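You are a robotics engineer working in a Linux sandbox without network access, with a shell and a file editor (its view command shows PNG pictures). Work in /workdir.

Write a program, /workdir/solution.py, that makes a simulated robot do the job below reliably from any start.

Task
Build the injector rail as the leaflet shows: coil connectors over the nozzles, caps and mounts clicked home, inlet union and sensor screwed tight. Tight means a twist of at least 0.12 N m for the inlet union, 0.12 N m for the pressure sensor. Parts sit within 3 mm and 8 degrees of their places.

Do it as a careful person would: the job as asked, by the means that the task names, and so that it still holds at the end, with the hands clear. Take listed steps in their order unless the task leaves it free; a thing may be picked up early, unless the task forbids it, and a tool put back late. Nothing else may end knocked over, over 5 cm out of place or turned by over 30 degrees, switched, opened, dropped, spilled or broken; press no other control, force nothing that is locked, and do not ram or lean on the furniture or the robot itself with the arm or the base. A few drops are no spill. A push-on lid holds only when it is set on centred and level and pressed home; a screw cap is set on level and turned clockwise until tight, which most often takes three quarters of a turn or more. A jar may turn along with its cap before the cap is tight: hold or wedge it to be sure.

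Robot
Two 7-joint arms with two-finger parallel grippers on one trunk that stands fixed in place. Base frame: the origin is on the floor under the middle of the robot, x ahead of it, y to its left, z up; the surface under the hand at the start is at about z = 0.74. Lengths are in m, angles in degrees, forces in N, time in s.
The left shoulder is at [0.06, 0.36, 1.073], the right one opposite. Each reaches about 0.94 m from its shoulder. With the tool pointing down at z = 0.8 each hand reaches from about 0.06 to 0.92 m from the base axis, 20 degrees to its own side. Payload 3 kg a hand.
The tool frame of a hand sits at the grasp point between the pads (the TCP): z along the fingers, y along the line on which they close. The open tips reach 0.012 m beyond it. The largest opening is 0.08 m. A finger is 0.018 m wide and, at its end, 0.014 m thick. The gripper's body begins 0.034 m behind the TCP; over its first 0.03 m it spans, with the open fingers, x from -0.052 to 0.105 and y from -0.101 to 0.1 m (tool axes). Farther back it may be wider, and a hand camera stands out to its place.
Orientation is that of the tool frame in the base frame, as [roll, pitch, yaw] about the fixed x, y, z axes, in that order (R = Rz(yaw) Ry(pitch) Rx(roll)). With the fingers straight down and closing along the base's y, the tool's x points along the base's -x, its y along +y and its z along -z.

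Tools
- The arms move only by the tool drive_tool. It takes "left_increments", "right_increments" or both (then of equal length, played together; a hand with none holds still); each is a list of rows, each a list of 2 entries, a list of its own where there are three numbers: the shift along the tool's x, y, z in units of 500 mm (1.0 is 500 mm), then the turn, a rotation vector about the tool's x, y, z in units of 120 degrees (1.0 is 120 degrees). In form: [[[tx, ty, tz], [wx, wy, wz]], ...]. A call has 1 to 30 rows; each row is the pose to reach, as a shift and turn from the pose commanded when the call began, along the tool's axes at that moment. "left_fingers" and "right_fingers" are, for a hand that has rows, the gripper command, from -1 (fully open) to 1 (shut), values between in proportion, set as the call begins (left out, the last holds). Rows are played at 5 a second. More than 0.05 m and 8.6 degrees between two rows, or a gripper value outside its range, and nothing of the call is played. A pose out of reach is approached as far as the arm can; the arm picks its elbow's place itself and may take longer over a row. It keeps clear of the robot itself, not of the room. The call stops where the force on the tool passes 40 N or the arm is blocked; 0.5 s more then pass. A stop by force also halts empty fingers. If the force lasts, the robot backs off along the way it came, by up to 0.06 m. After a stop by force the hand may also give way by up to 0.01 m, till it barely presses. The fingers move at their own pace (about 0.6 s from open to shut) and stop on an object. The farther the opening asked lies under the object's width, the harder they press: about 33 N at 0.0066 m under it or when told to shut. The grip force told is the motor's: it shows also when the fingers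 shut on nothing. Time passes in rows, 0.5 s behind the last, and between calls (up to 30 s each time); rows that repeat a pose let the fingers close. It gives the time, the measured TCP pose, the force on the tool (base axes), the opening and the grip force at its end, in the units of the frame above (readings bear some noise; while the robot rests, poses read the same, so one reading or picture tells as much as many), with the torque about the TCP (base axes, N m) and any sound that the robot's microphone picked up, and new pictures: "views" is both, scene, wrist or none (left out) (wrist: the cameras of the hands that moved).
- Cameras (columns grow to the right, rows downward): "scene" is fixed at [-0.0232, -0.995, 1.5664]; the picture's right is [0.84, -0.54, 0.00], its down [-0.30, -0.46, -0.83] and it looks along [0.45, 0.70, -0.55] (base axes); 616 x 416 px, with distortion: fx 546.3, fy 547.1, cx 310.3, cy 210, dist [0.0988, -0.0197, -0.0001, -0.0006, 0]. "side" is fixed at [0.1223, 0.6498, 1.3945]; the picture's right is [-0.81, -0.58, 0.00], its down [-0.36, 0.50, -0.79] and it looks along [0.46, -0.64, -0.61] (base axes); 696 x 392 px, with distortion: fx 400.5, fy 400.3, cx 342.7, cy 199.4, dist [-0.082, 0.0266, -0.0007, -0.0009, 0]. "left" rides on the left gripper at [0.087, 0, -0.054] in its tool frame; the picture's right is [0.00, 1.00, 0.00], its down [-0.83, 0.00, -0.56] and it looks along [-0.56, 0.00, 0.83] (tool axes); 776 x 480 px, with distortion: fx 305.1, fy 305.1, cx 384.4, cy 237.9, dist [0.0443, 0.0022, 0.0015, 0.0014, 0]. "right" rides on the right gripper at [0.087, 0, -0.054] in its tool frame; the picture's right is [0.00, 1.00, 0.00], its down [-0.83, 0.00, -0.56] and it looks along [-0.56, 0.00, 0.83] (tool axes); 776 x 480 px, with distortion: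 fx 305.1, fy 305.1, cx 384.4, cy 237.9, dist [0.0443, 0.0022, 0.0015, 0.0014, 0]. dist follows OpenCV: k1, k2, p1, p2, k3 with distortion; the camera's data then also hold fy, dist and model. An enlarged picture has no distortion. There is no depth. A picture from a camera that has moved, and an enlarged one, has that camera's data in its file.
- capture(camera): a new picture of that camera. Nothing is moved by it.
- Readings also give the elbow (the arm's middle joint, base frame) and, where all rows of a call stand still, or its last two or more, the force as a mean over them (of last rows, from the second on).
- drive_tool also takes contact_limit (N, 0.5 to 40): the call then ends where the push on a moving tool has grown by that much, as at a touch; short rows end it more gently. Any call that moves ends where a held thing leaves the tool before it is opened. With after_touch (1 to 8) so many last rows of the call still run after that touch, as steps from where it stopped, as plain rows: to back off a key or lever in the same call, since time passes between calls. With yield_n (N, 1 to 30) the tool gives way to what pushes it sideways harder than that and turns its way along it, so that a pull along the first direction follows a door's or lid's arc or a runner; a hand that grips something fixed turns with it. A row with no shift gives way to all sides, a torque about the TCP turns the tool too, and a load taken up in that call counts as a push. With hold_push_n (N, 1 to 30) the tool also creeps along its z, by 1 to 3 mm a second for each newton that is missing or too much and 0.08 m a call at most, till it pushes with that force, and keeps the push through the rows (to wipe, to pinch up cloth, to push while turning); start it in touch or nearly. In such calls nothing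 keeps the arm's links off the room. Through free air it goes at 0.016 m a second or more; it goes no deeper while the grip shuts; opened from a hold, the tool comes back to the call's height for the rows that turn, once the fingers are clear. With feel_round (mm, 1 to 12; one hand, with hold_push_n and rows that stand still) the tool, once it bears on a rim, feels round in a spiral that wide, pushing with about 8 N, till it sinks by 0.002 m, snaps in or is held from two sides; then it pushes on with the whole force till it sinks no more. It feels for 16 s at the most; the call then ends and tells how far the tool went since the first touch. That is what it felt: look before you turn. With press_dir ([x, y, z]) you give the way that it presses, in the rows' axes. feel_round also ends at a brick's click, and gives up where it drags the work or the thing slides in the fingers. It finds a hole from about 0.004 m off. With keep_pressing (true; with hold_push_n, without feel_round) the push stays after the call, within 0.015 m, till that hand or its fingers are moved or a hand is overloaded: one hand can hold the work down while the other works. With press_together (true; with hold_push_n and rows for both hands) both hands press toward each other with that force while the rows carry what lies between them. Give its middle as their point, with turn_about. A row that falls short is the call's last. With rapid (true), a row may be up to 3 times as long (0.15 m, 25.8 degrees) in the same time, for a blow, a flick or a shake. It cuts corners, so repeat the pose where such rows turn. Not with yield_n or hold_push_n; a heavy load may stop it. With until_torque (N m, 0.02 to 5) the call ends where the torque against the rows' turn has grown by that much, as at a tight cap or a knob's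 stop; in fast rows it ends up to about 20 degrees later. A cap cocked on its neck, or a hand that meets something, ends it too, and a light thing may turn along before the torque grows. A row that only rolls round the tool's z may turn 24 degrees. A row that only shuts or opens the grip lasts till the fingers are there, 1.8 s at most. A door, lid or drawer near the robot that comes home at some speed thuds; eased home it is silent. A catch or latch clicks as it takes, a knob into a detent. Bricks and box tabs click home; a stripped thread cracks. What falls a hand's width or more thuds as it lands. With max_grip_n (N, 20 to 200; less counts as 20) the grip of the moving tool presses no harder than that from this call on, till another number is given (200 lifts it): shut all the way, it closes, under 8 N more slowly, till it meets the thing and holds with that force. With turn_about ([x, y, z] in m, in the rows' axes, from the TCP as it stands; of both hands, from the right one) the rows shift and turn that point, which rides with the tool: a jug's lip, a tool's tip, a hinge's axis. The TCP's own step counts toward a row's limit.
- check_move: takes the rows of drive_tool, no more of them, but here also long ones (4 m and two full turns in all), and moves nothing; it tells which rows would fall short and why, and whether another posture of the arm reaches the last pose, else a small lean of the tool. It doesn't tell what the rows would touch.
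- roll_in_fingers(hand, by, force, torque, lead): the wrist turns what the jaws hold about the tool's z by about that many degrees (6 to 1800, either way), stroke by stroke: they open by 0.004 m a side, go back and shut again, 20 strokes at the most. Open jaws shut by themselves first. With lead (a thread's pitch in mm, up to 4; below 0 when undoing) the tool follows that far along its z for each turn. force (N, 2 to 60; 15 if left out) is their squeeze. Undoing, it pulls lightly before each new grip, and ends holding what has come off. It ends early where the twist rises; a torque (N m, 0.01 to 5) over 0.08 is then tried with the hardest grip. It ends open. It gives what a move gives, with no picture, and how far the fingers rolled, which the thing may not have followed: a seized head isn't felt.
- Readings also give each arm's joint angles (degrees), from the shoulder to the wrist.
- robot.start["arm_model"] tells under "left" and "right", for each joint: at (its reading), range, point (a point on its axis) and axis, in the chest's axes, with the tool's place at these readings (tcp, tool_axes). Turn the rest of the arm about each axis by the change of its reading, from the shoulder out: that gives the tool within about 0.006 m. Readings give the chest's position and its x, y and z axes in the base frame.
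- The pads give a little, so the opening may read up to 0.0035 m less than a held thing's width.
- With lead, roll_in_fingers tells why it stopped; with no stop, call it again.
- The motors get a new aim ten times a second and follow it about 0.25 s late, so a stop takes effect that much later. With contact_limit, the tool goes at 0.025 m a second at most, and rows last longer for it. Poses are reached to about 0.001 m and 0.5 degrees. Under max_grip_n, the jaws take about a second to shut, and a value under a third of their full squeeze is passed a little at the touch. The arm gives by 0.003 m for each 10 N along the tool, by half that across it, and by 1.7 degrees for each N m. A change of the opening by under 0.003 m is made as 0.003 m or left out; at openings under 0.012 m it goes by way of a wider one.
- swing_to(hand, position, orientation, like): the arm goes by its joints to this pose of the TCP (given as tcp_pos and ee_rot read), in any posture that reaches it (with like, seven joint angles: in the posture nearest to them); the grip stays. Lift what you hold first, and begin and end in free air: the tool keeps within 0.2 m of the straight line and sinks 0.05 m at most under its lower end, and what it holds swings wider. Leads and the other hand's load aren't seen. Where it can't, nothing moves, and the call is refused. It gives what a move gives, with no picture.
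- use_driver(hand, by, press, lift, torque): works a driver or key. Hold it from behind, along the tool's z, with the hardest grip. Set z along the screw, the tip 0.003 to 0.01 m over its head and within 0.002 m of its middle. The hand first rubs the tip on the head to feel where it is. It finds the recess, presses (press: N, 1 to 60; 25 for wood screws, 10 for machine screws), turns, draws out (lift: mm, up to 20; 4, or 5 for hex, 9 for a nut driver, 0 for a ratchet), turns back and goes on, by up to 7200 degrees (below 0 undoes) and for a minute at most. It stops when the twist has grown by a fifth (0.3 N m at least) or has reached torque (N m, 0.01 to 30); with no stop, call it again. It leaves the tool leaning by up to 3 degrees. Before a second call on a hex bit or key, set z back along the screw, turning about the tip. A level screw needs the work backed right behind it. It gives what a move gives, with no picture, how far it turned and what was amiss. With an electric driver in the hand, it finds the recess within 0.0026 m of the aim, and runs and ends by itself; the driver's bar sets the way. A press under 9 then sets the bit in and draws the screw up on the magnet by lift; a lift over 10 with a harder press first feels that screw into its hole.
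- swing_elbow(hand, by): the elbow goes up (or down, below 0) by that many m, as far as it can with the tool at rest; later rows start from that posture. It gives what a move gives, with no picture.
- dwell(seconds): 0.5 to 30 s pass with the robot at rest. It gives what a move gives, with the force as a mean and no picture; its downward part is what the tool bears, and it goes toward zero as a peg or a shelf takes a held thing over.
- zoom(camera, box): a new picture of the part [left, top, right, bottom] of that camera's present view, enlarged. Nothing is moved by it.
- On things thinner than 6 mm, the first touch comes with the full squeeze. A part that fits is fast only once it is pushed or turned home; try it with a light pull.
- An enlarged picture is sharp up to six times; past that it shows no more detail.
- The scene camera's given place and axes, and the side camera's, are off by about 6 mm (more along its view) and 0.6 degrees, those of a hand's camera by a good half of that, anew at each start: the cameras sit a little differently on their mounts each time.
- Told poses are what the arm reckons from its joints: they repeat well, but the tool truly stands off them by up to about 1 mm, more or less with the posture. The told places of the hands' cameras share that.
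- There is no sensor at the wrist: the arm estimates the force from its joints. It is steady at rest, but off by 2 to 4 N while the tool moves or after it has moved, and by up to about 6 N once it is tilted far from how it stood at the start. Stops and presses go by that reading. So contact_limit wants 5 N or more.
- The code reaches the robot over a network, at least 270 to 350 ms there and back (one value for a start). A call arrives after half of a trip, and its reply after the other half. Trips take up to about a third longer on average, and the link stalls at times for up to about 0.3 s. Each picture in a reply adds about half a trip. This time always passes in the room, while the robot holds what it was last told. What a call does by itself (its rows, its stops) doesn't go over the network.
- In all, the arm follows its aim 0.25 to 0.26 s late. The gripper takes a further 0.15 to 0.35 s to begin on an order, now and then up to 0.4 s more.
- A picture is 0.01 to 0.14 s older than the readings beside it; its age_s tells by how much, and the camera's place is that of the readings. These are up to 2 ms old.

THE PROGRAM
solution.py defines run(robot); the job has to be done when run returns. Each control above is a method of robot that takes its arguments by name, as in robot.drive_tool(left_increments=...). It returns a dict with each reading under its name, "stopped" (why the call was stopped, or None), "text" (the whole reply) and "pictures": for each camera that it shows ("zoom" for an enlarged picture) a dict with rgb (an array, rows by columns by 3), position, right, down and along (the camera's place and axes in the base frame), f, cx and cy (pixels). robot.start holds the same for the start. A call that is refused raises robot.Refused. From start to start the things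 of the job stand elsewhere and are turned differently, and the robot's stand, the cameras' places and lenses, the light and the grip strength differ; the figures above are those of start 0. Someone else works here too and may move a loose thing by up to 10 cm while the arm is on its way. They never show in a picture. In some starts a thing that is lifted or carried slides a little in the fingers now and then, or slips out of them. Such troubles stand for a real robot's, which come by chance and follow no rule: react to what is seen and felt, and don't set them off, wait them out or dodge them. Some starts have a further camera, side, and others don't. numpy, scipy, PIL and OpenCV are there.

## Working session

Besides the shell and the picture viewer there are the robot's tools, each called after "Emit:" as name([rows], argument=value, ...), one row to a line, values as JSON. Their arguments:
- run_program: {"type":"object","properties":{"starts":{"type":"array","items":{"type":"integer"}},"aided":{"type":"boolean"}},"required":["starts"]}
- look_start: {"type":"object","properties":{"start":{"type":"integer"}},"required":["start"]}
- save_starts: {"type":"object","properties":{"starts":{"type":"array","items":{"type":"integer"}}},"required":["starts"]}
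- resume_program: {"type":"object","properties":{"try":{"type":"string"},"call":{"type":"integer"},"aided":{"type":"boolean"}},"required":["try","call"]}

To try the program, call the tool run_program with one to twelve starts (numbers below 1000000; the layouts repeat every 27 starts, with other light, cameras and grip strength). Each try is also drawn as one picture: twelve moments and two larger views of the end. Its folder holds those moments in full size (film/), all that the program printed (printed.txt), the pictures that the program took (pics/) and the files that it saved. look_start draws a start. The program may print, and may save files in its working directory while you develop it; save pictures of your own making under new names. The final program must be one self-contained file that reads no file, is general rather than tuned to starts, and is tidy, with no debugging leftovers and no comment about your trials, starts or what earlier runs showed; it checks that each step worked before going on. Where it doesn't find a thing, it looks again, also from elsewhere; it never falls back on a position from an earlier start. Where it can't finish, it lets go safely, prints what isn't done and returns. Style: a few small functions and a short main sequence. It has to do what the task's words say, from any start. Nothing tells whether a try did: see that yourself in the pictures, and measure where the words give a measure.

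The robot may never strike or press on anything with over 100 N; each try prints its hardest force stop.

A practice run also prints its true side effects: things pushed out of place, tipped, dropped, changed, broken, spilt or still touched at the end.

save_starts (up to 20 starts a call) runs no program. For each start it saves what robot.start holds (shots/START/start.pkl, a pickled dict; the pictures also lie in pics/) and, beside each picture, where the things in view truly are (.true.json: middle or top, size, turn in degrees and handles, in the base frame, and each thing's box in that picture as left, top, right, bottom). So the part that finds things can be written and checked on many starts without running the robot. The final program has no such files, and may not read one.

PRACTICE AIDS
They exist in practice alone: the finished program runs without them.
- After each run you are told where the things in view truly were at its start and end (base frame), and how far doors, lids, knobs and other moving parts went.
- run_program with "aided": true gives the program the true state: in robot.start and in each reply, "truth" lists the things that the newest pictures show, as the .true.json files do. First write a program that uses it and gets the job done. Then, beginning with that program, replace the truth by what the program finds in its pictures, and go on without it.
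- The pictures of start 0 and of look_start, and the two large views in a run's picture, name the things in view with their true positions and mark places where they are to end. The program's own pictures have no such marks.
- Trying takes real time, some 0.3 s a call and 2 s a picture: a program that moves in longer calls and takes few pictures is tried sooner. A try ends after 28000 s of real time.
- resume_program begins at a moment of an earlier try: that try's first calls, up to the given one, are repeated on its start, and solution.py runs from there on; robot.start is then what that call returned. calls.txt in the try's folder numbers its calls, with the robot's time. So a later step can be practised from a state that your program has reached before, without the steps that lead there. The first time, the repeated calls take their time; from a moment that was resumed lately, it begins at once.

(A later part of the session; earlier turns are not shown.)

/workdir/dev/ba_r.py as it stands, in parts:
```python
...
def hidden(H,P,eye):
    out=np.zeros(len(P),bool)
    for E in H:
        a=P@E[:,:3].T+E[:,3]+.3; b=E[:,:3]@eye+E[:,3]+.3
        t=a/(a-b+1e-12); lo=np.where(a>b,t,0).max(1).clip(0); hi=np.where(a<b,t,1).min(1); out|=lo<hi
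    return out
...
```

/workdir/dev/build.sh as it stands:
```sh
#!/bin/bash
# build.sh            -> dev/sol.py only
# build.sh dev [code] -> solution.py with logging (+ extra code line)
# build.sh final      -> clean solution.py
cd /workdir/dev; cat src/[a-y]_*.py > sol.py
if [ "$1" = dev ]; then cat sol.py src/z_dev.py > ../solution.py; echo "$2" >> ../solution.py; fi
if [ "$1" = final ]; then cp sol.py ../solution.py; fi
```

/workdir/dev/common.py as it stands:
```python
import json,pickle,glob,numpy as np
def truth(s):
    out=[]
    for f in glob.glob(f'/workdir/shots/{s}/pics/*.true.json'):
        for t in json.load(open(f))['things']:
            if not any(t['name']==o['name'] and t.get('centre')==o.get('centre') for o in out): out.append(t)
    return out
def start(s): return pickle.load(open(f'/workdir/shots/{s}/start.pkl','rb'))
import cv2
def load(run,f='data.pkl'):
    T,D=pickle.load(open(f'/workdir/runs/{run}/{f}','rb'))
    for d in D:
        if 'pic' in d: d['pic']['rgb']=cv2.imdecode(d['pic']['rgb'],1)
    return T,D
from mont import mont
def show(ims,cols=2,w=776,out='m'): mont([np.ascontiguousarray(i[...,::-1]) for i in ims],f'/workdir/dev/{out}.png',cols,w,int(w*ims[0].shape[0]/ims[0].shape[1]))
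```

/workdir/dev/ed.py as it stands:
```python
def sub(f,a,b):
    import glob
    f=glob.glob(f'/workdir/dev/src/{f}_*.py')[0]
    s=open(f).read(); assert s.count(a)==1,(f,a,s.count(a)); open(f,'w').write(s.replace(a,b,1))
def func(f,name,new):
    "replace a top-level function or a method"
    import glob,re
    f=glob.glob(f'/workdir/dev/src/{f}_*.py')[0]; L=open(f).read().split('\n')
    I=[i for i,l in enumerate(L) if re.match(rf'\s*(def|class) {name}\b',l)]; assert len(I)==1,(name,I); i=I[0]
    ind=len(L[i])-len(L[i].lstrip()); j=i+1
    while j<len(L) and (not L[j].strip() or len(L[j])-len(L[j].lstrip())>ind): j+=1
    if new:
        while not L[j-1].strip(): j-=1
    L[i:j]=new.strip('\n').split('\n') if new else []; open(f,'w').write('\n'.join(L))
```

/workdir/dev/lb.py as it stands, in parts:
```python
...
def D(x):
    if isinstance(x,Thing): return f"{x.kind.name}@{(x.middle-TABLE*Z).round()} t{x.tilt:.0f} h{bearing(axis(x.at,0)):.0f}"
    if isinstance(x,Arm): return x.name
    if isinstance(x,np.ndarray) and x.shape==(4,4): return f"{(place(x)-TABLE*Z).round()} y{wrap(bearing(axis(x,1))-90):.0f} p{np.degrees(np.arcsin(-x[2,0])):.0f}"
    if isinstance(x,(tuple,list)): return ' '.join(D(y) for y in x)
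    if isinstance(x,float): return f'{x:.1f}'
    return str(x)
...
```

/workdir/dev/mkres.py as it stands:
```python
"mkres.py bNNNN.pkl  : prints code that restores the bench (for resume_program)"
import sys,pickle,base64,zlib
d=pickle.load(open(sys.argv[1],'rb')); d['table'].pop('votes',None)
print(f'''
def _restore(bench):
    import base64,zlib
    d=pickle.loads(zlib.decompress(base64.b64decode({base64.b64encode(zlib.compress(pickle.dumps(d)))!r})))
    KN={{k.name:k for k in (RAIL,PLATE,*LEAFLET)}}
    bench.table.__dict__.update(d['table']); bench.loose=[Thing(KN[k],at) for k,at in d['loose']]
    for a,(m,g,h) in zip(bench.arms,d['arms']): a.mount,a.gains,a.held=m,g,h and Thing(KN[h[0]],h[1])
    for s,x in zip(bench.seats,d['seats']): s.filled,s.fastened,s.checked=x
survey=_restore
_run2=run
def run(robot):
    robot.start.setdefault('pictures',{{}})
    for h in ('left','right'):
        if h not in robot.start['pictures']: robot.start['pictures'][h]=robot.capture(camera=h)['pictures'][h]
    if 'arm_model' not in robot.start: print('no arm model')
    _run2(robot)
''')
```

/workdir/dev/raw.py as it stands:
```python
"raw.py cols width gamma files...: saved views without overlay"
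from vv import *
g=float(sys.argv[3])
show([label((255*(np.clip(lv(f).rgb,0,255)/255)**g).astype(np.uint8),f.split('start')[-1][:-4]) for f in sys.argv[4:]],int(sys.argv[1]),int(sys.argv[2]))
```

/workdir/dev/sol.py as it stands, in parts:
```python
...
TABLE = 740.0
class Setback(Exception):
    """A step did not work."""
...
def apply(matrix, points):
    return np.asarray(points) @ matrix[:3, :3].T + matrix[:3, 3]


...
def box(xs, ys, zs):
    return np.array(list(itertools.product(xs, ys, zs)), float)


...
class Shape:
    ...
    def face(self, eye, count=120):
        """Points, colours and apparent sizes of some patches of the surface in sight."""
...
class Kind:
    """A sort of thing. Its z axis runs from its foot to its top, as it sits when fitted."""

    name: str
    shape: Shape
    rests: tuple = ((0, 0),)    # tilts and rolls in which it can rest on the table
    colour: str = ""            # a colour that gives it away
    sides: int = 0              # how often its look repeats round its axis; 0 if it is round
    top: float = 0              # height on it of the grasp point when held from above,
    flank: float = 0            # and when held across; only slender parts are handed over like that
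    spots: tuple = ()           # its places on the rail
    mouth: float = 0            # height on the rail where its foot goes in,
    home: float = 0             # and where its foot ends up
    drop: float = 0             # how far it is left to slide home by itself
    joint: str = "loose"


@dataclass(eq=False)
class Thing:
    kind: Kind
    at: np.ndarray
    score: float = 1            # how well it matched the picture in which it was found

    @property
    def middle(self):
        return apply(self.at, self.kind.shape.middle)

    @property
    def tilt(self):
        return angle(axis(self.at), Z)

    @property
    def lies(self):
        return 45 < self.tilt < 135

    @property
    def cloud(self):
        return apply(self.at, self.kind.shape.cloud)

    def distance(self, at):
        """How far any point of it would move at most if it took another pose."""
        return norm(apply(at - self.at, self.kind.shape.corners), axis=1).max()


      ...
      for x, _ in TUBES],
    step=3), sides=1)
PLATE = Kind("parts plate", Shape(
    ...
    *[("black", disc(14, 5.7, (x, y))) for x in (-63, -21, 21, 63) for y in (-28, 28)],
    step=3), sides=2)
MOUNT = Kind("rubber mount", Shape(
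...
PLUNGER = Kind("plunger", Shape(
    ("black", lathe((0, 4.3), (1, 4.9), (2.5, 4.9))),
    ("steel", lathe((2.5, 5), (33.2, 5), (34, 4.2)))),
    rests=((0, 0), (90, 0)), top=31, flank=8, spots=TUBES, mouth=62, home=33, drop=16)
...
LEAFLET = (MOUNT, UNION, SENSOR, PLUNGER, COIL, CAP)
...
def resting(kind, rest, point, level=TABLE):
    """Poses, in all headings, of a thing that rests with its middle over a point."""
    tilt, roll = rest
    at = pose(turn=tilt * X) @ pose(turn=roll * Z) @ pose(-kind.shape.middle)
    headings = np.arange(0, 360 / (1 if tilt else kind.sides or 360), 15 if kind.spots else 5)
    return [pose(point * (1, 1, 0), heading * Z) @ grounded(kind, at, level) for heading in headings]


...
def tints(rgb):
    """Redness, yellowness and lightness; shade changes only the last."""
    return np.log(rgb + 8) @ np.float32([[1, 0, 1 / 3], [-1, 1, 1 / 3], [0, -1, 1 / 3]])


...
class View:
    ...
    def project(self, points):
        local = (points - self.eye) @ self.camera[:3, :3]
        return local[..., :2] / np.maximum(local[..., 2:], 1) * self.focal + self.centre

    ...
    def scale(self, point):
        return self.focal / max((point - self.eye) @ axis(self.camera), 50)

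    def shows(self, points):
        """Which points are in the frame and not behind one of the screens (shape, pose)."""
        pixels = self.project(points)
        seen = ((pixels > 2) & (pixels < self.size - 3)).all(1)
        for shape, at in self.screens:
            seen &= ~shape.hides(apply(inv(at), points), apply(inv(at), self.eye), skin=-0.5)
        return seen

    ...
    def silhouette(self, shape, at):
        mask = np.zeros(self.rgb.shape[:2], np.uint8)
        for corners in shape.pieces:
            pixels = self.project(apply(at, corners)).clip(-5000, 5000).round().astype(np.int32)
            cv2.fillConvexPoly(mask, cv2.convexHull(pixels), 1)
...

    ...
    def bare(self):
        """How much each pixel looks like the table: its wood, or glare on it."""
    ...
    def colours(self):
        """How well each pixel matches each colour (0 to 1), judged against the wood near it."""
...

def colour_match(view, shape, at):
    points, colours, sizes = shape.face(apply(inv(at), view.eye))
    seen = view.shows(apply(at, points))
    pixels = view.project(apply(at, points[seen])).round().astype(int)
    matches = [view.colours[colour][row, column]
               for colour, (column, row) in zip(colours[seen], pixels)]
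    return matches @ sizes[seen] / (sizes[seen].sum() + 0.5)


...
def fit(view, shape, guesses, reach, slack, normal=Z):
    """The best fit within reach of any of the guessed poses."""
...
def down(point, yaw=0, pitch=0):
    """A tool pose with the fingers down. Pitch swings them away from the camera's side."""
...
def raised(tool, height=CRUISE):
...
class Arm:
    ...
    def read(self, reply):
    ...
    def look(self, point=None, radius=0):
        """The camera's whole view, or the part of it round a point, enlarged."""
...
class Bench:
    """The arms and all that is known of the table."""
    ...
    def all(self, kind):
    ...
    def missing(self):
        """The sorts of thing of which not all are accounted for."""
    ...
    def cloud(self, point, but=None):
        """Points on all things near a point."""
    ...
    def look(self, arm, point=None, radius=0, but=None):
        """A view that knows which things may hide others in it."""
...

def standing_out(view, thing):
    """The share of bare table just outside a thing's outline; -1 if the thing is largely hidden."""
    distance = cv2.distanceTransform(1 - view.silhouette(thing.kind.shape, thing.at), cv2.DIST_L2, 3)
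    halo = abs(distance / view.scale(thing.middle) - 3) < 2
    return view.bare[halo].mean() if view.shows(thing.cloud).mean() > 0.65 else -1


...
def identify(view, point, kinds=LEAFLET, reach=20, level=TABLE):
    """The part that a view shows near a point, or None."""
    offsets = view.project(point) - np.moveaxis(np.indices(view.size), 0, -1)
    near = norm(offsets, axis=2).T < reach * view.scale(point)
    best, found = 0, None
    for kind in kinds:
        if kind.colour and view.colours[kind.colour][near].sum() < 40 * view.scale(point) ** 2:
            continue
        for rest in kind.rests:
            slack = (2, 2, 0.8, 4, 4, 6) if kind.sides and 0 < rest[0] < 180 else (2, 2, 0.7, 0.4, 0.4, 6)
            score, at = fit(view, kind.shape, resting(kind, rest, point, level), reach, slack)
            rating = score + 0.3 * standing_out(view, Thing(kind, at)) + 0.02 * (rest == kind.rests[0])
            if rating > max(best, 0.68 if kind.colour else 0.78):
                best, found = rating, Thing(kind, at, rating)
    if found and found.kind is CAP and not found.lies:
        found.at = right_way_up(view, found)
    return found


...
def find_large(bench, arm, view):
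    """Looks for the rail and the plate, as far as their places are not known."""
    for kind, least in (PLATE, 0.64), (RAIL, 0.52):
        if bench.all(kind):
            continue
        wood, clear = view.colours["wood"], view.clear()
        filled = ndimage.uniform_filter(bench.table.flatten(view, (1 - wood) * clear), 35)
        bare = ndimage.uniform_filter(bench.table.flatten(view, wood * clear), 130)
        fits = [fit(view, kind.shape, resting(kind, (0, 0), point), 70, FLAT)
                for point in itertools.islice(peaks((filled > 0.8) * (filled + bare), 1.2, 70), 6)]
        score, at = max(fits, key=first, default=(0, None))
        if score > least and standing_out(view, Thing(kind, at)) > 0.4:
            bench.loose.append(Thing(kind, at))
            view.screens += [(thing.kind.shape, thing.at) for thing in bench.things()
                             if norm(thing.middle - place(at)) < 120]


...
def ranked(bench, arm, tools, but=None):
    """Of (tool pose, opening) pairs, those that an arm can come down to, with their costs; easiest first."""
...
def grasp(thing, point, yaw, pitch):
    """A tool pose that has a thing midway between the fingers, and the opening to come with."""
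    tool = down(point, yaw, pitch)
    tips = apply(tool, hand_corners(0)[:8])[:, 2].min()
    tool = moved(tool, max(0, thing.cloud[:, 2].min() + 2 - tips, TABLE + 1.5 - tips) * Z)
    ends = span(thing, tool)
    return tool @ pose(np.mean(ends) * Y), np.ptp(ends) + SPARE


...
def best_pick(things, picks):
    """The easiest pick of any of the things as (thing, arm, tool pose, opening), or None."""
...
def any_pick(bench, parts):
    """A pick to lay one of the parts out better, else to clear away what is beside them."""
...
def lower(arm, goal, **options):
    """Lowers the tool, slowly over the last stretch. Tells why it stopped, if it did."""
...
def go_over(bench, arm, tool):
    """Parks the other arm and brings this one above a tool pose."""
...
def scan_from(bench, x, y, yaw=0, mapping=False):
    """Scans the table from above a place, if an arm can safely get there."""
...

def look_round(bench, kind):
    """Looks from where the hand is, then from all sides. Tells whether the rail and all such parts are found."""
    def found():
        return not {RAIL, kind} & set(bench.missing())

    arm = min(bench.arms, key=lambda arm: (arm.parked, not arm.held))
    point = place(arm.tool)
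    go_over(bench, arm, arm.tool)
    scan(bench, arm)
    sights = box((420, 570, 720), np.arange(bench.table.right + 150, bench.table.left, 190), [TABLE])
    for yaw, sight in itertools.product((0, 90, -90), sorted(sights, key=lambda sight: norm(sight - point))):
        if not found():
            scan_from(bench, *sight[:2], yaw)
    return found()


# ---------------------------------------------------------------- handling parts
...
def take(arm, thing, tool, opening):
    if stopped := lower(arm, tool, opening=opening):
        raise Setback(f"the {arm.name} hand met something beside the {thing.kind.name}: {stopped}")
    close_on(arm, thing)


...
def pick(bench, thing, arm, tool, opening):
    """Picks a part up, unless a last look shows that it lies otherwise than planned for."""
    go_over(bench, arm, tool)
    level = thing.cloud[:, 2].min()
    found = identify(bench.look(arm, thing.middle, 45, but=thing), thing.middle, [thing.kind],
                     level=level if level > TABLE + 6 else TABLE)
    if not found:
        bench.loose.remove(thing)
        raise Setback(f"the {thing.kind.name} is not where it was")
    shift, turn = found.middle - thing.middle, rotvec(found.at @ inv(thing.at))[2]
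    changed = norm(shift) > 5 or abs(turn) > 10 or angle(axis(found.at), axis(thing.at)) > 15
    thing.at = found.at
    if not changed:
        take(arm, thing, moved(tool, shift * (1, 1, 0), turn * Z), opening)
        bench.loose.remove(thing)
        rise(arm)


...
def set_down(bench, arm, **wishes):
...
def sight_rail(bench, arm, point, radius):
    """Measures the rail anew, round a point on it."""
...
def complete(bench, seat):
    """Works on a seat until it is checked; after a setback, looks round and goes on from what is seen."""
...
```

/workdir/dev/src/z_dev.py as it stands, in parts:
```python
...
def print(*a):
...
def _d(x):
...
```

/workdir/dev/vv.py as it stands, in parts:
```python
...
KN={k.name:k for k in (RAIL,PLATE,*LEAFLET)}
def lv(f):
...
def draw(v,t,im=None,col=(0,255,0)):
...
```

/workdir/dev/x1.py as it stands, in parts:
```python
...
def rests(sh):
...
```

View /workdir/runs/029_start323/film.png

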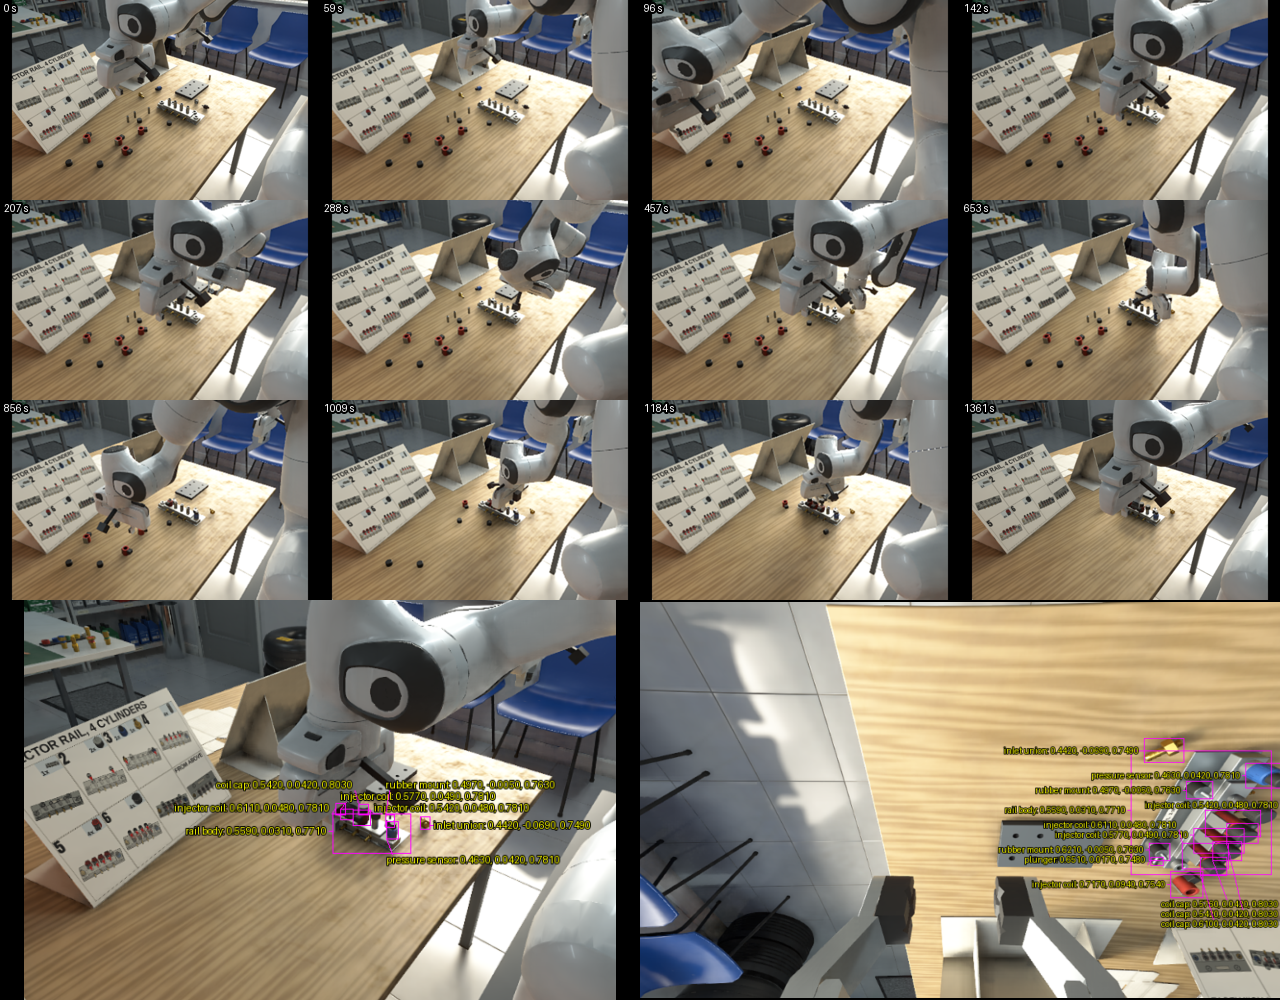

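```bash
cd /workdir/dev; python - <<'E'
from ed import *
sub('b','''    joint: str = "loose"
''','''    joint: str = "loose"
    ledges: tuple = ()          # places on it where a dropped part may come to rest
''')
sub('b','''in which it was found
''','''in which it was found
    level: float = TABLE        # the height of what it rests on
''')
sub('b','''    step=3), sides=1)''','''    step=3), sides=1,
    ledges=(*box(range(-90, 91, 36), [28], [2.3]), *box(range(-68, 69, 34), [-11.5], [26.2])))''')
sub('b','''    step=3), sides=2)''','''    step=3), sides=2, ledges=box(range(-60, 61, 40), (-24, 24), [14]))''')
func('e','standing_out','''def standing_out(view, thing):
    """The share of bare ground just outside a thing's outline; -1 if the thing is largely hidden."""
    distance = cv2.distanceTransform(1 - view.silhouette(thing.kind.shape, thing.at), cv2.DIST_L2, 3)
    halo = abs(distance / view.scale(thing.middle) - 3) < 2
    ground = view.bare if thing.level == TABLE else 1 - view.colours["black"]
    return ground[halo].mean() if view.shows(thing.cloud).mean() > 0.65 else -1''')
sub('e','''            rating = score + 0.3 * standing_out(view, Thing(kind, at)) + 0.02 * (rest == kind.rests[0])
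            if rating > max(best, 0.68 if kind.colour else 0.78):
                best, found = rating, Thing(kind, at, rating)
''','''            thing = Thing(kind, at, score, level)
            thing.score += 0.3 * standing_out(view, thing) + 0.02 * (rest == kind.rests[0])
            if thing.score > max(best, 0.68 if kind.colour else 0.78):
                best, found = thing.score, thing
''')
sub('f','thing.cloud[:, 2].min() + 2 - tips, TABLE + 1.5 - tips','thing.cloud[:, 2].min() + 2 - tips, thing.level + 1.7 - tips')
sub('g','''    level = thing.cloud[:, 2].min()
    found = identify(bench.look(arm, thing.middle, 45, but=thing), thing.middle, [thing.kind],
                     level=level if level > TABLE + 6 else TABLE)
''','''    found = identify(bench.look(arm, thing.middle, 45, but=thing), thing.middle, [thing.kind], level=thing.level)
''')
sub('g','bench.loose.append(Thing(kind, at))','bench.loose.append(Thing(kind, at, level=at[2, 3]))')
sub('g','''def look_round(''','''def search_ledges(bench, kind):
    """Looks for a lost part on top of the rail and the plate, and notes the best match."""
    def views(point):
        tools = [(raised(down(point, yaw, -20)), 40) for yaw in range(0, 360, 45)]
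        return [(cost, arm, tool) for arm in bench.arms for cost, tool, _ in ranked(bench, arm, tools)]

    finds = []
    for point in [apply(thing.at, ledge) for thing in bench.loose for ledge in thing.kind.ledges]:
        if visit := best_pick([point], views):
            _, arm, tool = visit
            go_over(bench, arm, tool)
            finds.append(identify(bench.look(arm, point, 50), point, [kind], level=point[2]))
    bench.loose += sorted(filter(None, finds), key=lambda thing: thing.score)[-1:]


def look_round(''')
sub('g','''            scan_from(bench, *sight[:2], yaw)
''','''            scan_from(bench, *sight[:2], yaw)
    if kind in bench.missing():
        search_ledges(bench, kind)
''')
E
cat > /tmp/x.py <<'E'
def _exp(robot):
    bench=Bench(robot); survey(bench); S=bench.seats
    bench.loose=[t for t in bench.loose if not t.kind.spots]
    for s in S[2],S[4],S[11]: s.filled=s.fastened=s.checked=False
    for x,y in (450,90),(680,90),(450,-90): scan_from(bench,x,y)
    sight_rail(bench,bench.arms[1],(0,0,30),120)
    search_ledges(bench,PLUNGER); print([_d(t) for t in bench.loose])
    try:
        for _ in range(3):
            t,arm,tool,op=any_pick(bench,bench.all(PLUNGER)); pick(bench,t,arm,tool,op)
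            if arm.held: set_down(bench,arm); break
    except Setback as e: print(e)
    for s in S[2],S[11]:
        try: complete(bench,s)
        except Setback as e: print(e)
_run=_exp
E
./build.sh dev "$(python mkres.py ../runs/026_start323/b0504.pkl; cat /tmp/x.py)"
```

```text
(no output)
```

Emit:
resume_program(try="026_start323", call=502)

```text
start 323: the program ran to its end; ended at 1680 s after 188 calls; force stops 0; side effects: none; picture: runs/030_start323/film.png
truly, at the start (base frame, m): rail body middle [0.562, 0.027, 0.771], turned -179.0 degrees; plunger middle [0.697, 0.188, 0.757], turned -30.0 degrees; injector coil middle [0.564, 0.365, 0.754], turned -80.0 degrees; plunger middle [0.698, 0.231, 0.757], turned 8.0 degrees; injector coil middle [0.629, 0.342, 0.754], turned 5.0 degrees; plunger middle [0.668, 0.124, 0.757], turned -144.0 degrees; injector coil middle [0.74, 0.411, 0.754], turned 28.0 degrees; plunger middle [0.608, -0.346, 0.757], turned 18.0 degrees; injector coil middle [0.597, 0.244, 0.754], turned -46.0 degrees; rubber mount middle [0.484, -0.08, 0.75], turned -176.0 degrees; rubber mount middle [0.539, -0.089, 0.75], turned -62.0 degrees; inlet union middle [0.794, 0.042, 0.749], turned -103.0 degrees; pressure sensor middle [0.766, -0.068, 0.751], turned 67.0 degrees; coil cap middle [0.659, 0.198, 0.748], turned 44.0 degrees; coil cap middle [0.546, 0.127, 0.748], turned -98.0 degrees; coil cap middle [0.6, 0.463, 0.748], turned -153.0 degrees
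truly, at the end (base frame, m): rail body middle [0.552, 0.036, 0.771], turned 178.0 degrees; injector coil middle [0.57, 0.053, 0.781], turned 178.0 degrees; plunger middle [0.644, 0.019, 0.748], turned -96.0 degrees; injector coil middle [0.605, 0.052, 0.781], turned 177.0 degrees; injector coil middle [0.503, 0.055, 0.781], turned 178.0 degrees; plunger middle [0.502, 0.049, 0.79], turned 34.0 degrees; injector coil middle [0.536, 0.054, 0.781], turned 178.0 degrees; rubber mount middle [0.613, -0.001, 0.763], turned -164.0 degrees; rubber mount middle [0.489, 0.003, 0.763], turned -108.0 degrees; inlet union middle [0.649, 0.044, 0.781], turned 87.0 degrees; pressure sensor middle [0.457, 0.051, 0.781], turned -4.0 degrees; coil cap middle [0.57, 0.047, 0.803], turned 40.0 degrees; coil cap middle [0.536, 0.048, 0.803], turned -66.0 degrees; coil cap middle [0.604, 0.046, 0.803], turned -151.0 degrees; coil cap middle [0.455, 0.132, 0.751], turned -18.0 degrees; parts plate middle [0.625, -0.185, 0.747], turned -90.0 degrees
[65] ['parts plate@[ 624.8 -183.5    7.5] t0 h90', 'rail@[558.6  30.1  31.4] t0 h-180', 'coil@[719.5  93.6  14. ] t180 h63', 'inlet union@[443.  -68.9  10.5] t101 h38', 'cap@[456.3 131.3  11.1] t90 h161', 'plunger@[486.9  42.2  31.9] t90 h1']
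[71] the left hand did not get hold of the plunger
[123] Setback: the coil slipped out of the left hand.
[184] END real 479 cpu 86
```

```bash
cd /workdir/dev; ./lg 030_start323 18 190 'check_grip|missing|SCAN' | cut -c1-210 | awk '{n=substr($1,2)+0} n<70 || !/None None/'
```

```text
[21 1248s] identify [639.8 -84.2 12. ] -> None None [(0.51, 'plunger'), (0.44, 'plunger')]
[22 1248s] identify [620.6 -86.1 12. ] -> None None [(0.47, 'plunger'), (0.44, 'plunger')]
[23 1248s] identify [427.2 -42.1 12. ] -> None None [(0.43, 'inlet union'), (0.41, 'plunger')]
[24 1248s] identify [588.1 -86.1 12. ] -> None None [(0.5, 'plunger'), (0.44, 'plunger')]
[25 1248s] identify [568.9 -86.1 12. ] -> None None [(0.51, 'plunger'), (0.44, 'plunger')]
[26 1248s] fit sight_rail 0.69 [ 0.7 -0.4 0.4] [ 0.1 -0. -2.3]
[28 1262s] identify [ 648.8 -243.5 14.5] -> None None [(0.47, 'plunger'), (0.47, 'plunger')]
[30 1264s] identify [ 600.8 -243.5 14.4] -> plunger@[ 595.8 -247.8 31.6] t0 h0 0.81 [(0.51, 'plunger'), (0.48, 'plunger')]
[32 1266s] identify [ 648.8 -203.5 14.5] -> None None [(0.47, 'plunger'), (0.46, 'plunger')]
[34 1269s] identify [ 600.8 -203.5 14.4] -> plunger@[ 596. -206.1 31.5] t0 h0 0.84 [(0.52, 'plunger'), (0.47, 'plunger')]
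[36 1271s] identify [ 648.8 -163.5 14.5] -> None None [(0.47, 'plunger'), (0.45, 'plunger')]
[38 1273s] identify [ 600.8 -163.5 14.4] -> plunger@[ 595.7 -164.2 31.5] t0 h1 0.83 [(0.51, 'plunger'), (0.48, 'plunger')]
[40 1275s] identify [ 648.8 -123.5 14.5] -> None None [(0.49, 'plunger'), (0.47, 'plunger')]
[42 1277s] identify [ 600.8 -123.5 14.4] -> plunger@[ 595.5 -122.5 31.5] t0 h-1 0.82 [(0.5, 'plunger'), (0.47, 'plunger')]
[44 1281s] identify [648.7 2.4 2.7] -> None None [(0.56, 'plunger'), (0.5, 'plunger')]
[46 1283s] identify [612.7 2.2 2.7] -> None None [(0.51, 'plunger'), (0.47, 'plunger')]
[48 1285s] identify [576.7 2.1 2.7] -> plunger@[570.7 -5.7 7.8] t90 h90 0.84 [(0.54, 'plunger'), (0.43, 'plunger')]
[50 1287s] identify [540.7 1.9 2.6] -> plunger@[547.1 -6.4 7.6] t90 h90 0.84 [(0.54, 'plunger'), (0.4, 'plunger')]
[52 1291s] identify [504.7 1.7 2.6] -> None None [(0.46, 'plunger'), (0.43, 'plunger')]
[54 1293s] identify [468.7 1.6 2.6] -> None None [(0.52, 'plunger'), (0.51, 'plunger')]
[56 1298s] identify [626.5 41.8 26.7] -> plunger@[629.4 39.8 31.5] t90 h-179 0.81 [(0.57, 'plunger'), (0.53, 'plunger')]
[58 1300s] identify [592.5 41.6 26.6] -> None None [(0.48, 'plunger'), (0.0, 'plunger')]
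[60 1302s] identify [558.5 41.5 26.6] -> None None [(0.45, 'plunger'), (0.0, 'plunger')]
[63 1309s] identify [524.5 41.3 26.6] -> None None [(0.48, 'plunger'), (0.41, 'plunger')]
[65 1311s] identify [490.5 41.1 26.6] -> plunger@[486.9 42.2 31.9] t90 h1 0.89 [(0.6, 'plunger'), (0.42, 'plunger')]
[65 1311s] PRINT ['parts plate@[ 624.8 -183.5 7.5] t0 h90', 'rail@[558.6 30.1 31.4] t0 h-180', 'coil@[719.5 93.6 14. ] t180 h63', 'inlet union@[443. -68.9 10.5] t101 h38', 'cap@[456.3 131.3 11.1] t90 h161', 'pl
[65 1311s] PICK plunger@[486.9 42.2 31.9] t90 h1 left [481.9 42.1 42.9] y1 p-12 44.00
[67 1314s] identify [486.9 42.2 31.9] -> plunger@[486.4 42.3 32.1] t90 h1 0.87 [(0.58, 'plunger'), (0.42, 'plunger')]
[70 1323s] < drive_tool left [481.5 43. 43. ] F [2.0, -1.6, 0.1] op 0.0 31.9 []
[71 1325s] PRINT the left hand did not get hold of the plunger
[71 1325s] PICK inlet union@[443. -68.9 10.5] t101 h38 right [436.2 -61.8 14.2] y-46 p0 29.93
[75 1333s] identify [443. -68.9 10.5] -> inlet union@[441.6 -68.9 10.1] t100 h37 0.88 [(0.62, 'inlet union'), (0.62, 'inlet union')]
[78 1344s] < drive_tool right [434.8 -61.6 14.4] F [0.7, 0.8, 1.3] op 21.4 41.2 []
[79 1346s] HAND_OVER right inlet union(-96, -11.5)
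[79 1346s] REFUSED swing_to it found no way there; nothing moved {'hand': array('right', dtype='<U5'), 'position': array([0.4, 0. , 0.9]), 'orientation': array([180., 45., -90.]), 'like': array([ 33.8, 7.5, 7.1
[85 1361s] fit hand_over 0.66 [-0.3 -0.4 0.3] [-0. -0.3 0.2]
[87 1366s] < drive_tool left [419.6 20.6 171.5] F [-2.2, -0.1, -3.8] op 11.4 40.7 []
[89 1370s] INSERT left inlet union(-96, -11.5)
[93 1379s] fit sight_rail 0.69 [-3.4 0.8 0.3] [ 0.1 -0.1 -0.3]
[96 1386s] fit sight_rail 0.72 [0.1 0. 0. ] [ 0. 0. -0.2]
[98 1393s] < drive_tool left [652. 41.9 58.4] F [0.3, -1.1, -1.3] op 11.4 40.9 ['stopped in row 10 (left hand): touch']
[98 1393s] depth 2.4 xy [-96.1 -11.3]
[98 1393s] FASTEN left inlet union(-96, -11.5)
[99 1433s] < roll_in_fingers left [649. 43.8 56.3] F [-0.9, -1.7, -0.2] op 19.4 0.1 [ -1. 49. 33. 97. -36. 44. -132.] ['fingers rolled: 720.0', 'strokes: 5']
[100 1476s] < roll_in_fingers left [649.8 43. 55.6] F [-0.1, -2.5, -1.8] op 20.0 0.1 [ -6. 52. 39. 97. -43. 46. -173.] ['fingers rolled: 404.0', 'strokes: 5', 'stopped: it turns too hard, or the strokes slip, a
[102 1479s] TIGHTEN left inlet union(-96, -11.5)
[103 1479s] fit sight_rail 0.60 [-2.8 5.1 0.5] [ 0. 0.1 -1.9]
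[109 1495s] < drive_tool left [648.3 44.2 43.9] F [-1.3, -2.5, 0.9] op 19.0 41.0 []
[110 1497s] < drive_tool left [648.4 44.1 43.9] F [-6.5, 0.3, 12.4] op 19.0 41.1 []
[111 1498s] < drive_tool left [648.4 44.1 43.9] F [-1.2, -2.1, 1.1] op 19.0 41.0 ['stopped in row 3 (left hand): the torque grew by the amount asked; the commanded pose is now the measured one']
[113 1502s] INSPECT inlet union(-96, -11.5)
[115 1506s] fit sight_rail 0.72 [ 0.2 -0.1 0.6] [ 0.1 -0.1 0.2]
[116 1506s] presence inlet union 0.33
[116 1506s] PICK coil@[719.5 93.6 14. ] t180 h63 left [718.9 93.8 26. ] y-117 p25 48.71
[118 1513s] identify [719.5 93.6 14. ] -> coil@[716.8 93.5 13.9] t180 h63 0.85 [(0.63, 'coil'), (0.51, 'coil')]
[121 1525s] < drive_tool left [716. 93.7 26.5] F [-0.1, -1.9, 0.7] op 39.2 40.9 []
[122 1526s] < drive_tool left [716.2 93.4 104.4] F [1.1, -1.6, -0.7] op 21.1 0.1 ['stopped in row 5 (left hand): the held thing left the tool; the commanded pose is now the measured one']
[123 1528s] PRINT Setback: the coil slipped out of the left hand.
[123 1528s] LOOK_ROUND coil
[132 1549s] identify [764.3 124.3 12. ] -> coil@[760.9 122.8 13.9] t180 h96 0.88 [(0.63, 'coil'), (0.54, 'coil')]
[133 1549s] PICK coil@[760.9 122.8 13.9] t180 h96 left [760.9 122.8 25.9] y6 p25 36.01
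[135 1555s] identify [760.9 122.8 13.9] -> coil@[760.6 122.1 14. ] t180 h96 0.87 [(0.63, 'coil'), (0.53, 'coil')]
[138 1566s] < drive_tool left [760.4 122.4 25.8] F [-2.4, -0.8, -2.4] op 25.2 41.1 []
[139 1568s] SET_DOWN left
[139 1568s] BARE_PLACE left
[146 1586s] PICK coil@[ 482.2 -108.3 23.1] t108 h135 right [ 482.2 -108.3 23.1] y45 p0 36.00
[149 1592s] identify [ 482.2 -108.3 23.1] -> coil@[491.3 -99. 20.5] t91 h135 0.98 [(0.75, 'coil'), (0.48, 'coil')]
[149 1592s] PICK coil@[491.3 -99. 20.5] t91 h135 right [494.8 -95.5 20.6] y45 p25 36.00
[151 1598s] identify [491.3 -99. 20.5] -> coil@[491.6 -98.6 20.3] t91 h135 0.96 [(0.73, 'coil'), (0.46, 'coil')]
[154 1610s] < drive_tool right [494.6 -94.4 20.7] F [1.8, 1.9, 1.2] op 25.1 40.9 []
[155 1612s] SET_DOWN right
[155 1612s] BARE_PLACE right
[156 1615s] REFUSED swing_to it found no way there; nothing moved {'hand': array('right', dtype='<U5'), 'position': array([ 0.5, -0.1, 0.9]), 'orientation': array([180., -46., 135.]), 'like': array([ 14.5, 15.8
[163 1633s] PICK coil@[489. -98.7 19.5] t19 h45 right [488. -97.7 31.5] y45 p0 50.92
[167 1638s] identify [489. -98.7 19.5] -> coil@[ 490.5 -100.3 14. ] t0 h45 0.96 [(0.69, 'coil'), (0.59, 'coil')]
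[167 1638s] PICK coil@[ 490.5 -100.3 14. ] t0 h45 right [ 491. -100.8 26. ] y45 p0 48.72
[168 1638s] identify [ 490.5 -100.3 14. ] -> coil@[ 490.6 -100.3 13.9] t0 h45 0.96 [(0.69, 'coil'), (0.59, 'coil')]
[171 1652s] < drive_tool right [ 491.2 -101.1 25.4] F [2.2, 1.5, -0.6] op 39.5 40.9 []
[172 1655s] INSERT right coil(51, -11.5)
[175 1659s] fit sight_rail 0.67 [-0.8 0. 0. ] [ 0.1 0.1 -0.8]
[178 1664s] fit sight_rail 0.73 [0.3 0.4 0. ] [0.1 0.1 0.7]
[180 1674s] depth 35.4 xy [ 50.4 -11.7]
[180 1674s] FASTEN right coil(51, -11.5)
[182 1678s] INSPECT coil(51, -11.5)
[183 1678s] fit sight_rail 0.63 [ 0. -0.1 0.3] [0.1 0.1 0. ]
[184 1678s] presence coil 0.46
[184 1678s] fit inspect 0.59 [0.6 0.2 0. ] [-0.1 0. -0. ]
[184 1678s] PRINT END real 479 cpu 86
```

```bash
cd /workdir/dev; R=../runs/030_start323; python vv.py 3 620 $R/v0044_id.pkl $R/v0046_id.pkl $R/v0048_id.pkl $R/v0056_id.pkl $R/v0065_id.pkl $R/v0034_id.pkl
```

```text
(no output)
```

View /workdir/dev/m.png

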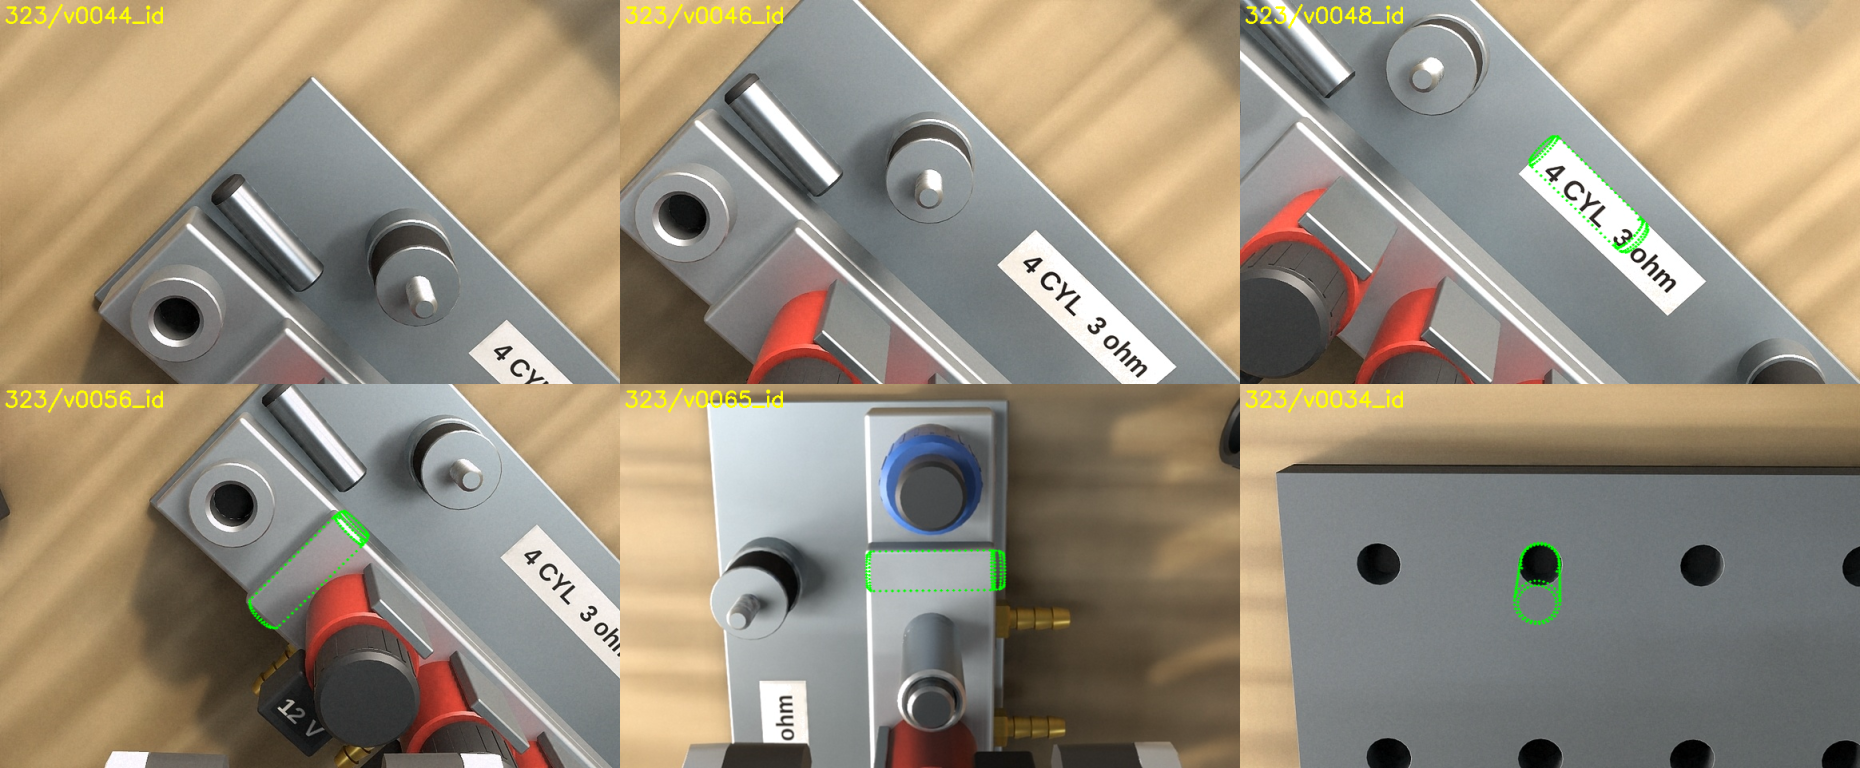

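```bash
cd /workdir/dev; cat > led.py <<'E'
from lb import *
R='../runs/030_start323'
pts={}
for l in open(R+'/log.txt'):
    m=re.match(r'\[(\d+) .*?identify \[(.*?)\]',l)
    if m and 27<int(m[1])<66: pts[int(m[1])]=np.array(m[2].split(),float)+TABLE*Z
def per(view,shape,at):
    points, colours, sizes = shape.face(apply(inv(at), view.eye),1000)
    px = view.project(apply(at, points)).round().astype(int).clip(0,view.size-1)
    m=np.array([view.colours[c][r,k] for c,(k,r) in zip(colours,px)])
    return {str(c):(round(float(m[colours==c].mean()),2),int((colours==c).sum())) for c in set(colours)},round(float(tints(view.rgb[px[:,1],px[:,0]])[:,2].std()),2)
ims=[]
kind=KN[sys.argv[1]]
for n,p in pts.items():
    v=lv(f'{R}/v{n:04d}_id.pkl')
    for rest in kind.rests:
        s,at=fit(v,kind.shape,resting(kind,rest,p,p[2]),20,(2,2,.7,.4,.4,6)); t=Thing(kind,at,s,p[2])
        so=standing_out(v,t)
        if s>0.48 and so>0: print(n,rest,round(s,2),round(so,2),D(t),per(v,kind.shape,at))
        if n==44: ims.append(draw(v,t))
show(ims,2,800)
E
OMP_NUM_THREADS=1 python led.py plunger
```

```text
30 (0, 0) 0.51 0.92 plunger@[ 596. -248.   32.] t0 h-0 ({'black': (1.0, 1), 'steel': (1.0, 9)}, 0.63)
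30 (90, 0) 0.49 0.86 plunger@[ 585. -255.   19.] t90 h-58 ({'black': (1.0, 2), 'steel': (1.0, 42)}, 0.76)
34 (0, 0) 0.52 1.0 plunger@[ 596. -206.   31.] t0 h0 ({'black': (1.0, 1), 'steel': (1.0, 9)}, 0.71)
38 (0, 0) 0.51 1.0 plunger@[ 596. -164.   31.] t0 h1 ({'black': (1.0, 1), 'steel': (1.0, 9)}, 0.73)
38 (90, 0) 0.48 0.94 plunger@[ 584. -170.   19.] t90 h-62 ({'black': (1.0, 2), 'steel': (1.0, 45)}, 0.75)
40 (90, 0) 0.49 0.84 plunger@[ 648. -111.   19.] t90 h13 ({'black': (0.99, 2), 'steel': (1.0, 45)}, 0.72)
42 (0, 0) 0.5 1.0 plunger@[ 596. -122.   32.] t0 h-1 ({'black': (1.0, 1), 'steel': (1.0, 9)}, 0.73)
44 (90, 0) 0.56 0.76 plunger@[650.  20.   8.] t90 h-94 ({'black': (1.0, 3), 'steel': (1.0, 45)}, 0.59)
48 (90, 0) 0.54 0.98 plunger@[571.  -6.   8.] t90 h90 ({'black': (0.39, 2), 'steel': (1.0, 42)}, 0.66)
50 (90, 0) 0.54 0.98 plunger@[547.  -6.   8.] t90 h90 ({'black': (0.0, 2), 'steel': (1.0, 42)}, 0.5)
56 (0, 0) 0.53 0.77 plunger@[654.  41.  44.] t0 h0 ({'black': (1.0, 2), 'steel': (1.0, 9)}, 0.77)
56 (90, 0) 0.57 0.8 plunger@[629.  40.  32.] t90 h-179 ({'black': (0.0, 2), 'steel': (1.0, 41)}, 0.3)
63 (90, 0) 0.48 0.99 plunger@[512.  30.  32.] t90 h90 ({'black': (0.0, 3), 'steel': (1.0, 44)}, 0.15)
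65 (90, 0) 0.6 0.95 plunger@[487.  42.  32.] t90 h1 ({'black': (0.0, 2), 'steel': (1.0, 45)}, 0.17)
```

View /workdir/dev/m.png

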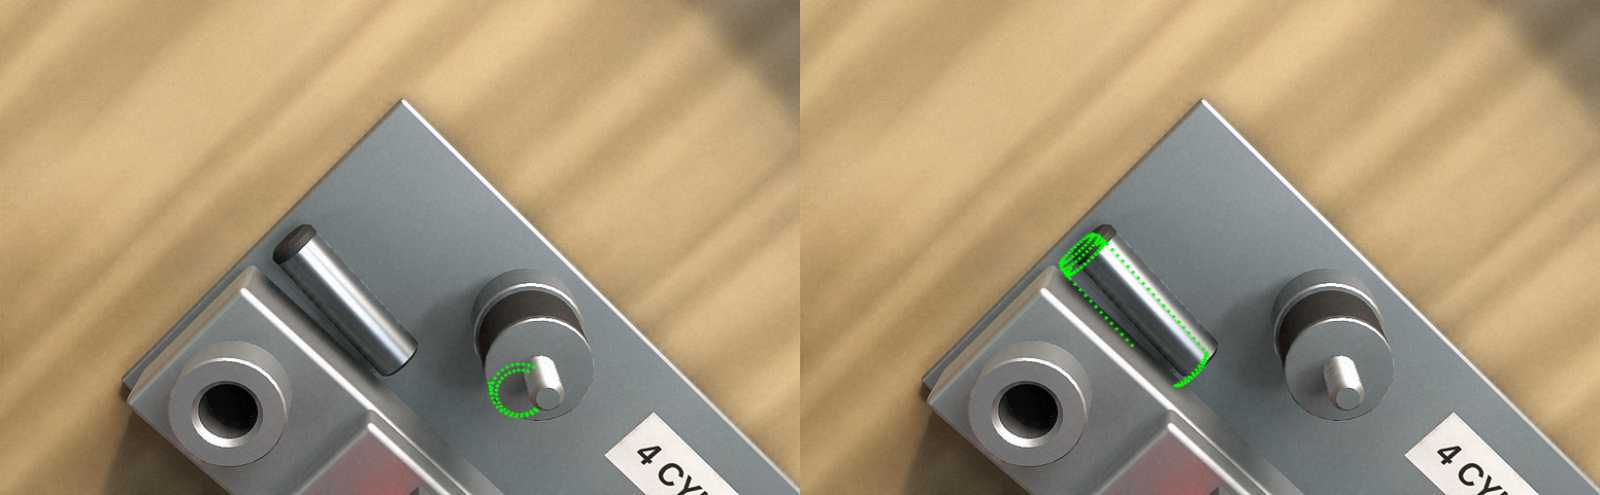

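```bash
cd /workdir/dev; python - <<'E'
from ed import *
func('e','standing_out','''def standing_out(view, thing):
    """The share of bare table round a thing; off the table, how well its foot shows. -1 if it is hidden."""
    shape = thing.kind.shape
    if view.shows(thing.cloud).mean() < 0.65:
        return -1
    if thing.level > TABLE:
        return colour_match(view, shape, thing.at, only=shape.colours[0])
    distance = cv2.distanceTransform(1 - view.silhouette(shape, thing.at), cv2.DIST_L2, 3)
    return view.bare[abs(distance / view.scale(thing.middle) - 3) < 2].mean()''')
sub('e','0.68 if kind.colour else 0.78','0.68 if kind.colour or level > TABLE else 0.78')
sub('c','def colour_match(view, shape, at):','def colour_match(view, shape, at, only=None):')
sub('c','''    seen = view.shows(apply(at, points))
    pixels''','''    seen = view.shows(apply(at, points)) & (colours == (only or colours))
    pixels''')
E
./build.sh; cat > led2.py <<'E'
exec(open('led.py').read().split('def per')[0])
for k in LEAFLET:
  print(k.name,sorted([(round(t.score,2),n,D(t)) for n,p in pts.items() if (t:=identify(lv(f'{R}/v{n:04d}_id.pkl'),p,[k],level=p[2]))])[::-1][:3])
E
OMP_NUM_THREADS=1 python led2.py; grep -h -B0 "slipped" ../runs/02[1-6]*/printed.txt | sed 's/.*the \(.*\) slipped.*/\1/' | sort | uniq -c
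```

```text
rubber mount [(np.float64(0.7), 44, 'rubber mount@[630.   7.  13.] t90 h175')]
inlet union []
pressure sensor []
plunger [(np.float64(0.81), 44, 'plunger@[650.  20.   8.] t90 h-94'), (np.float64(0.78), 56, 'plunger@[654.  41.  44.] t0 h0'), (np.float64(0.74), 34, 'plunger@[ 596. -206.   31.] t0 h0')]
coil []
cap []
      9 --
      2 cap
      5 coil
      5 inlet union
      3 plunger
      1 pressure sensor
      2 rubber mount
```

```bash
cd /workdir/dev; python - <<'E'
from ed import *
sub('g','''    if stopped := lower(arm, tool, opening=opening):
        raise Setback(f"the {arm.name} hand met something beside the {thing.kind.name}: {stopped}")''','''    if lower(arm, tool, opening=opening):
        raise Setback(f"the {arm.name} hand met something beside the {thing.kind.name}")''')
E
./build.sh dev
```

```text
(no output)
```

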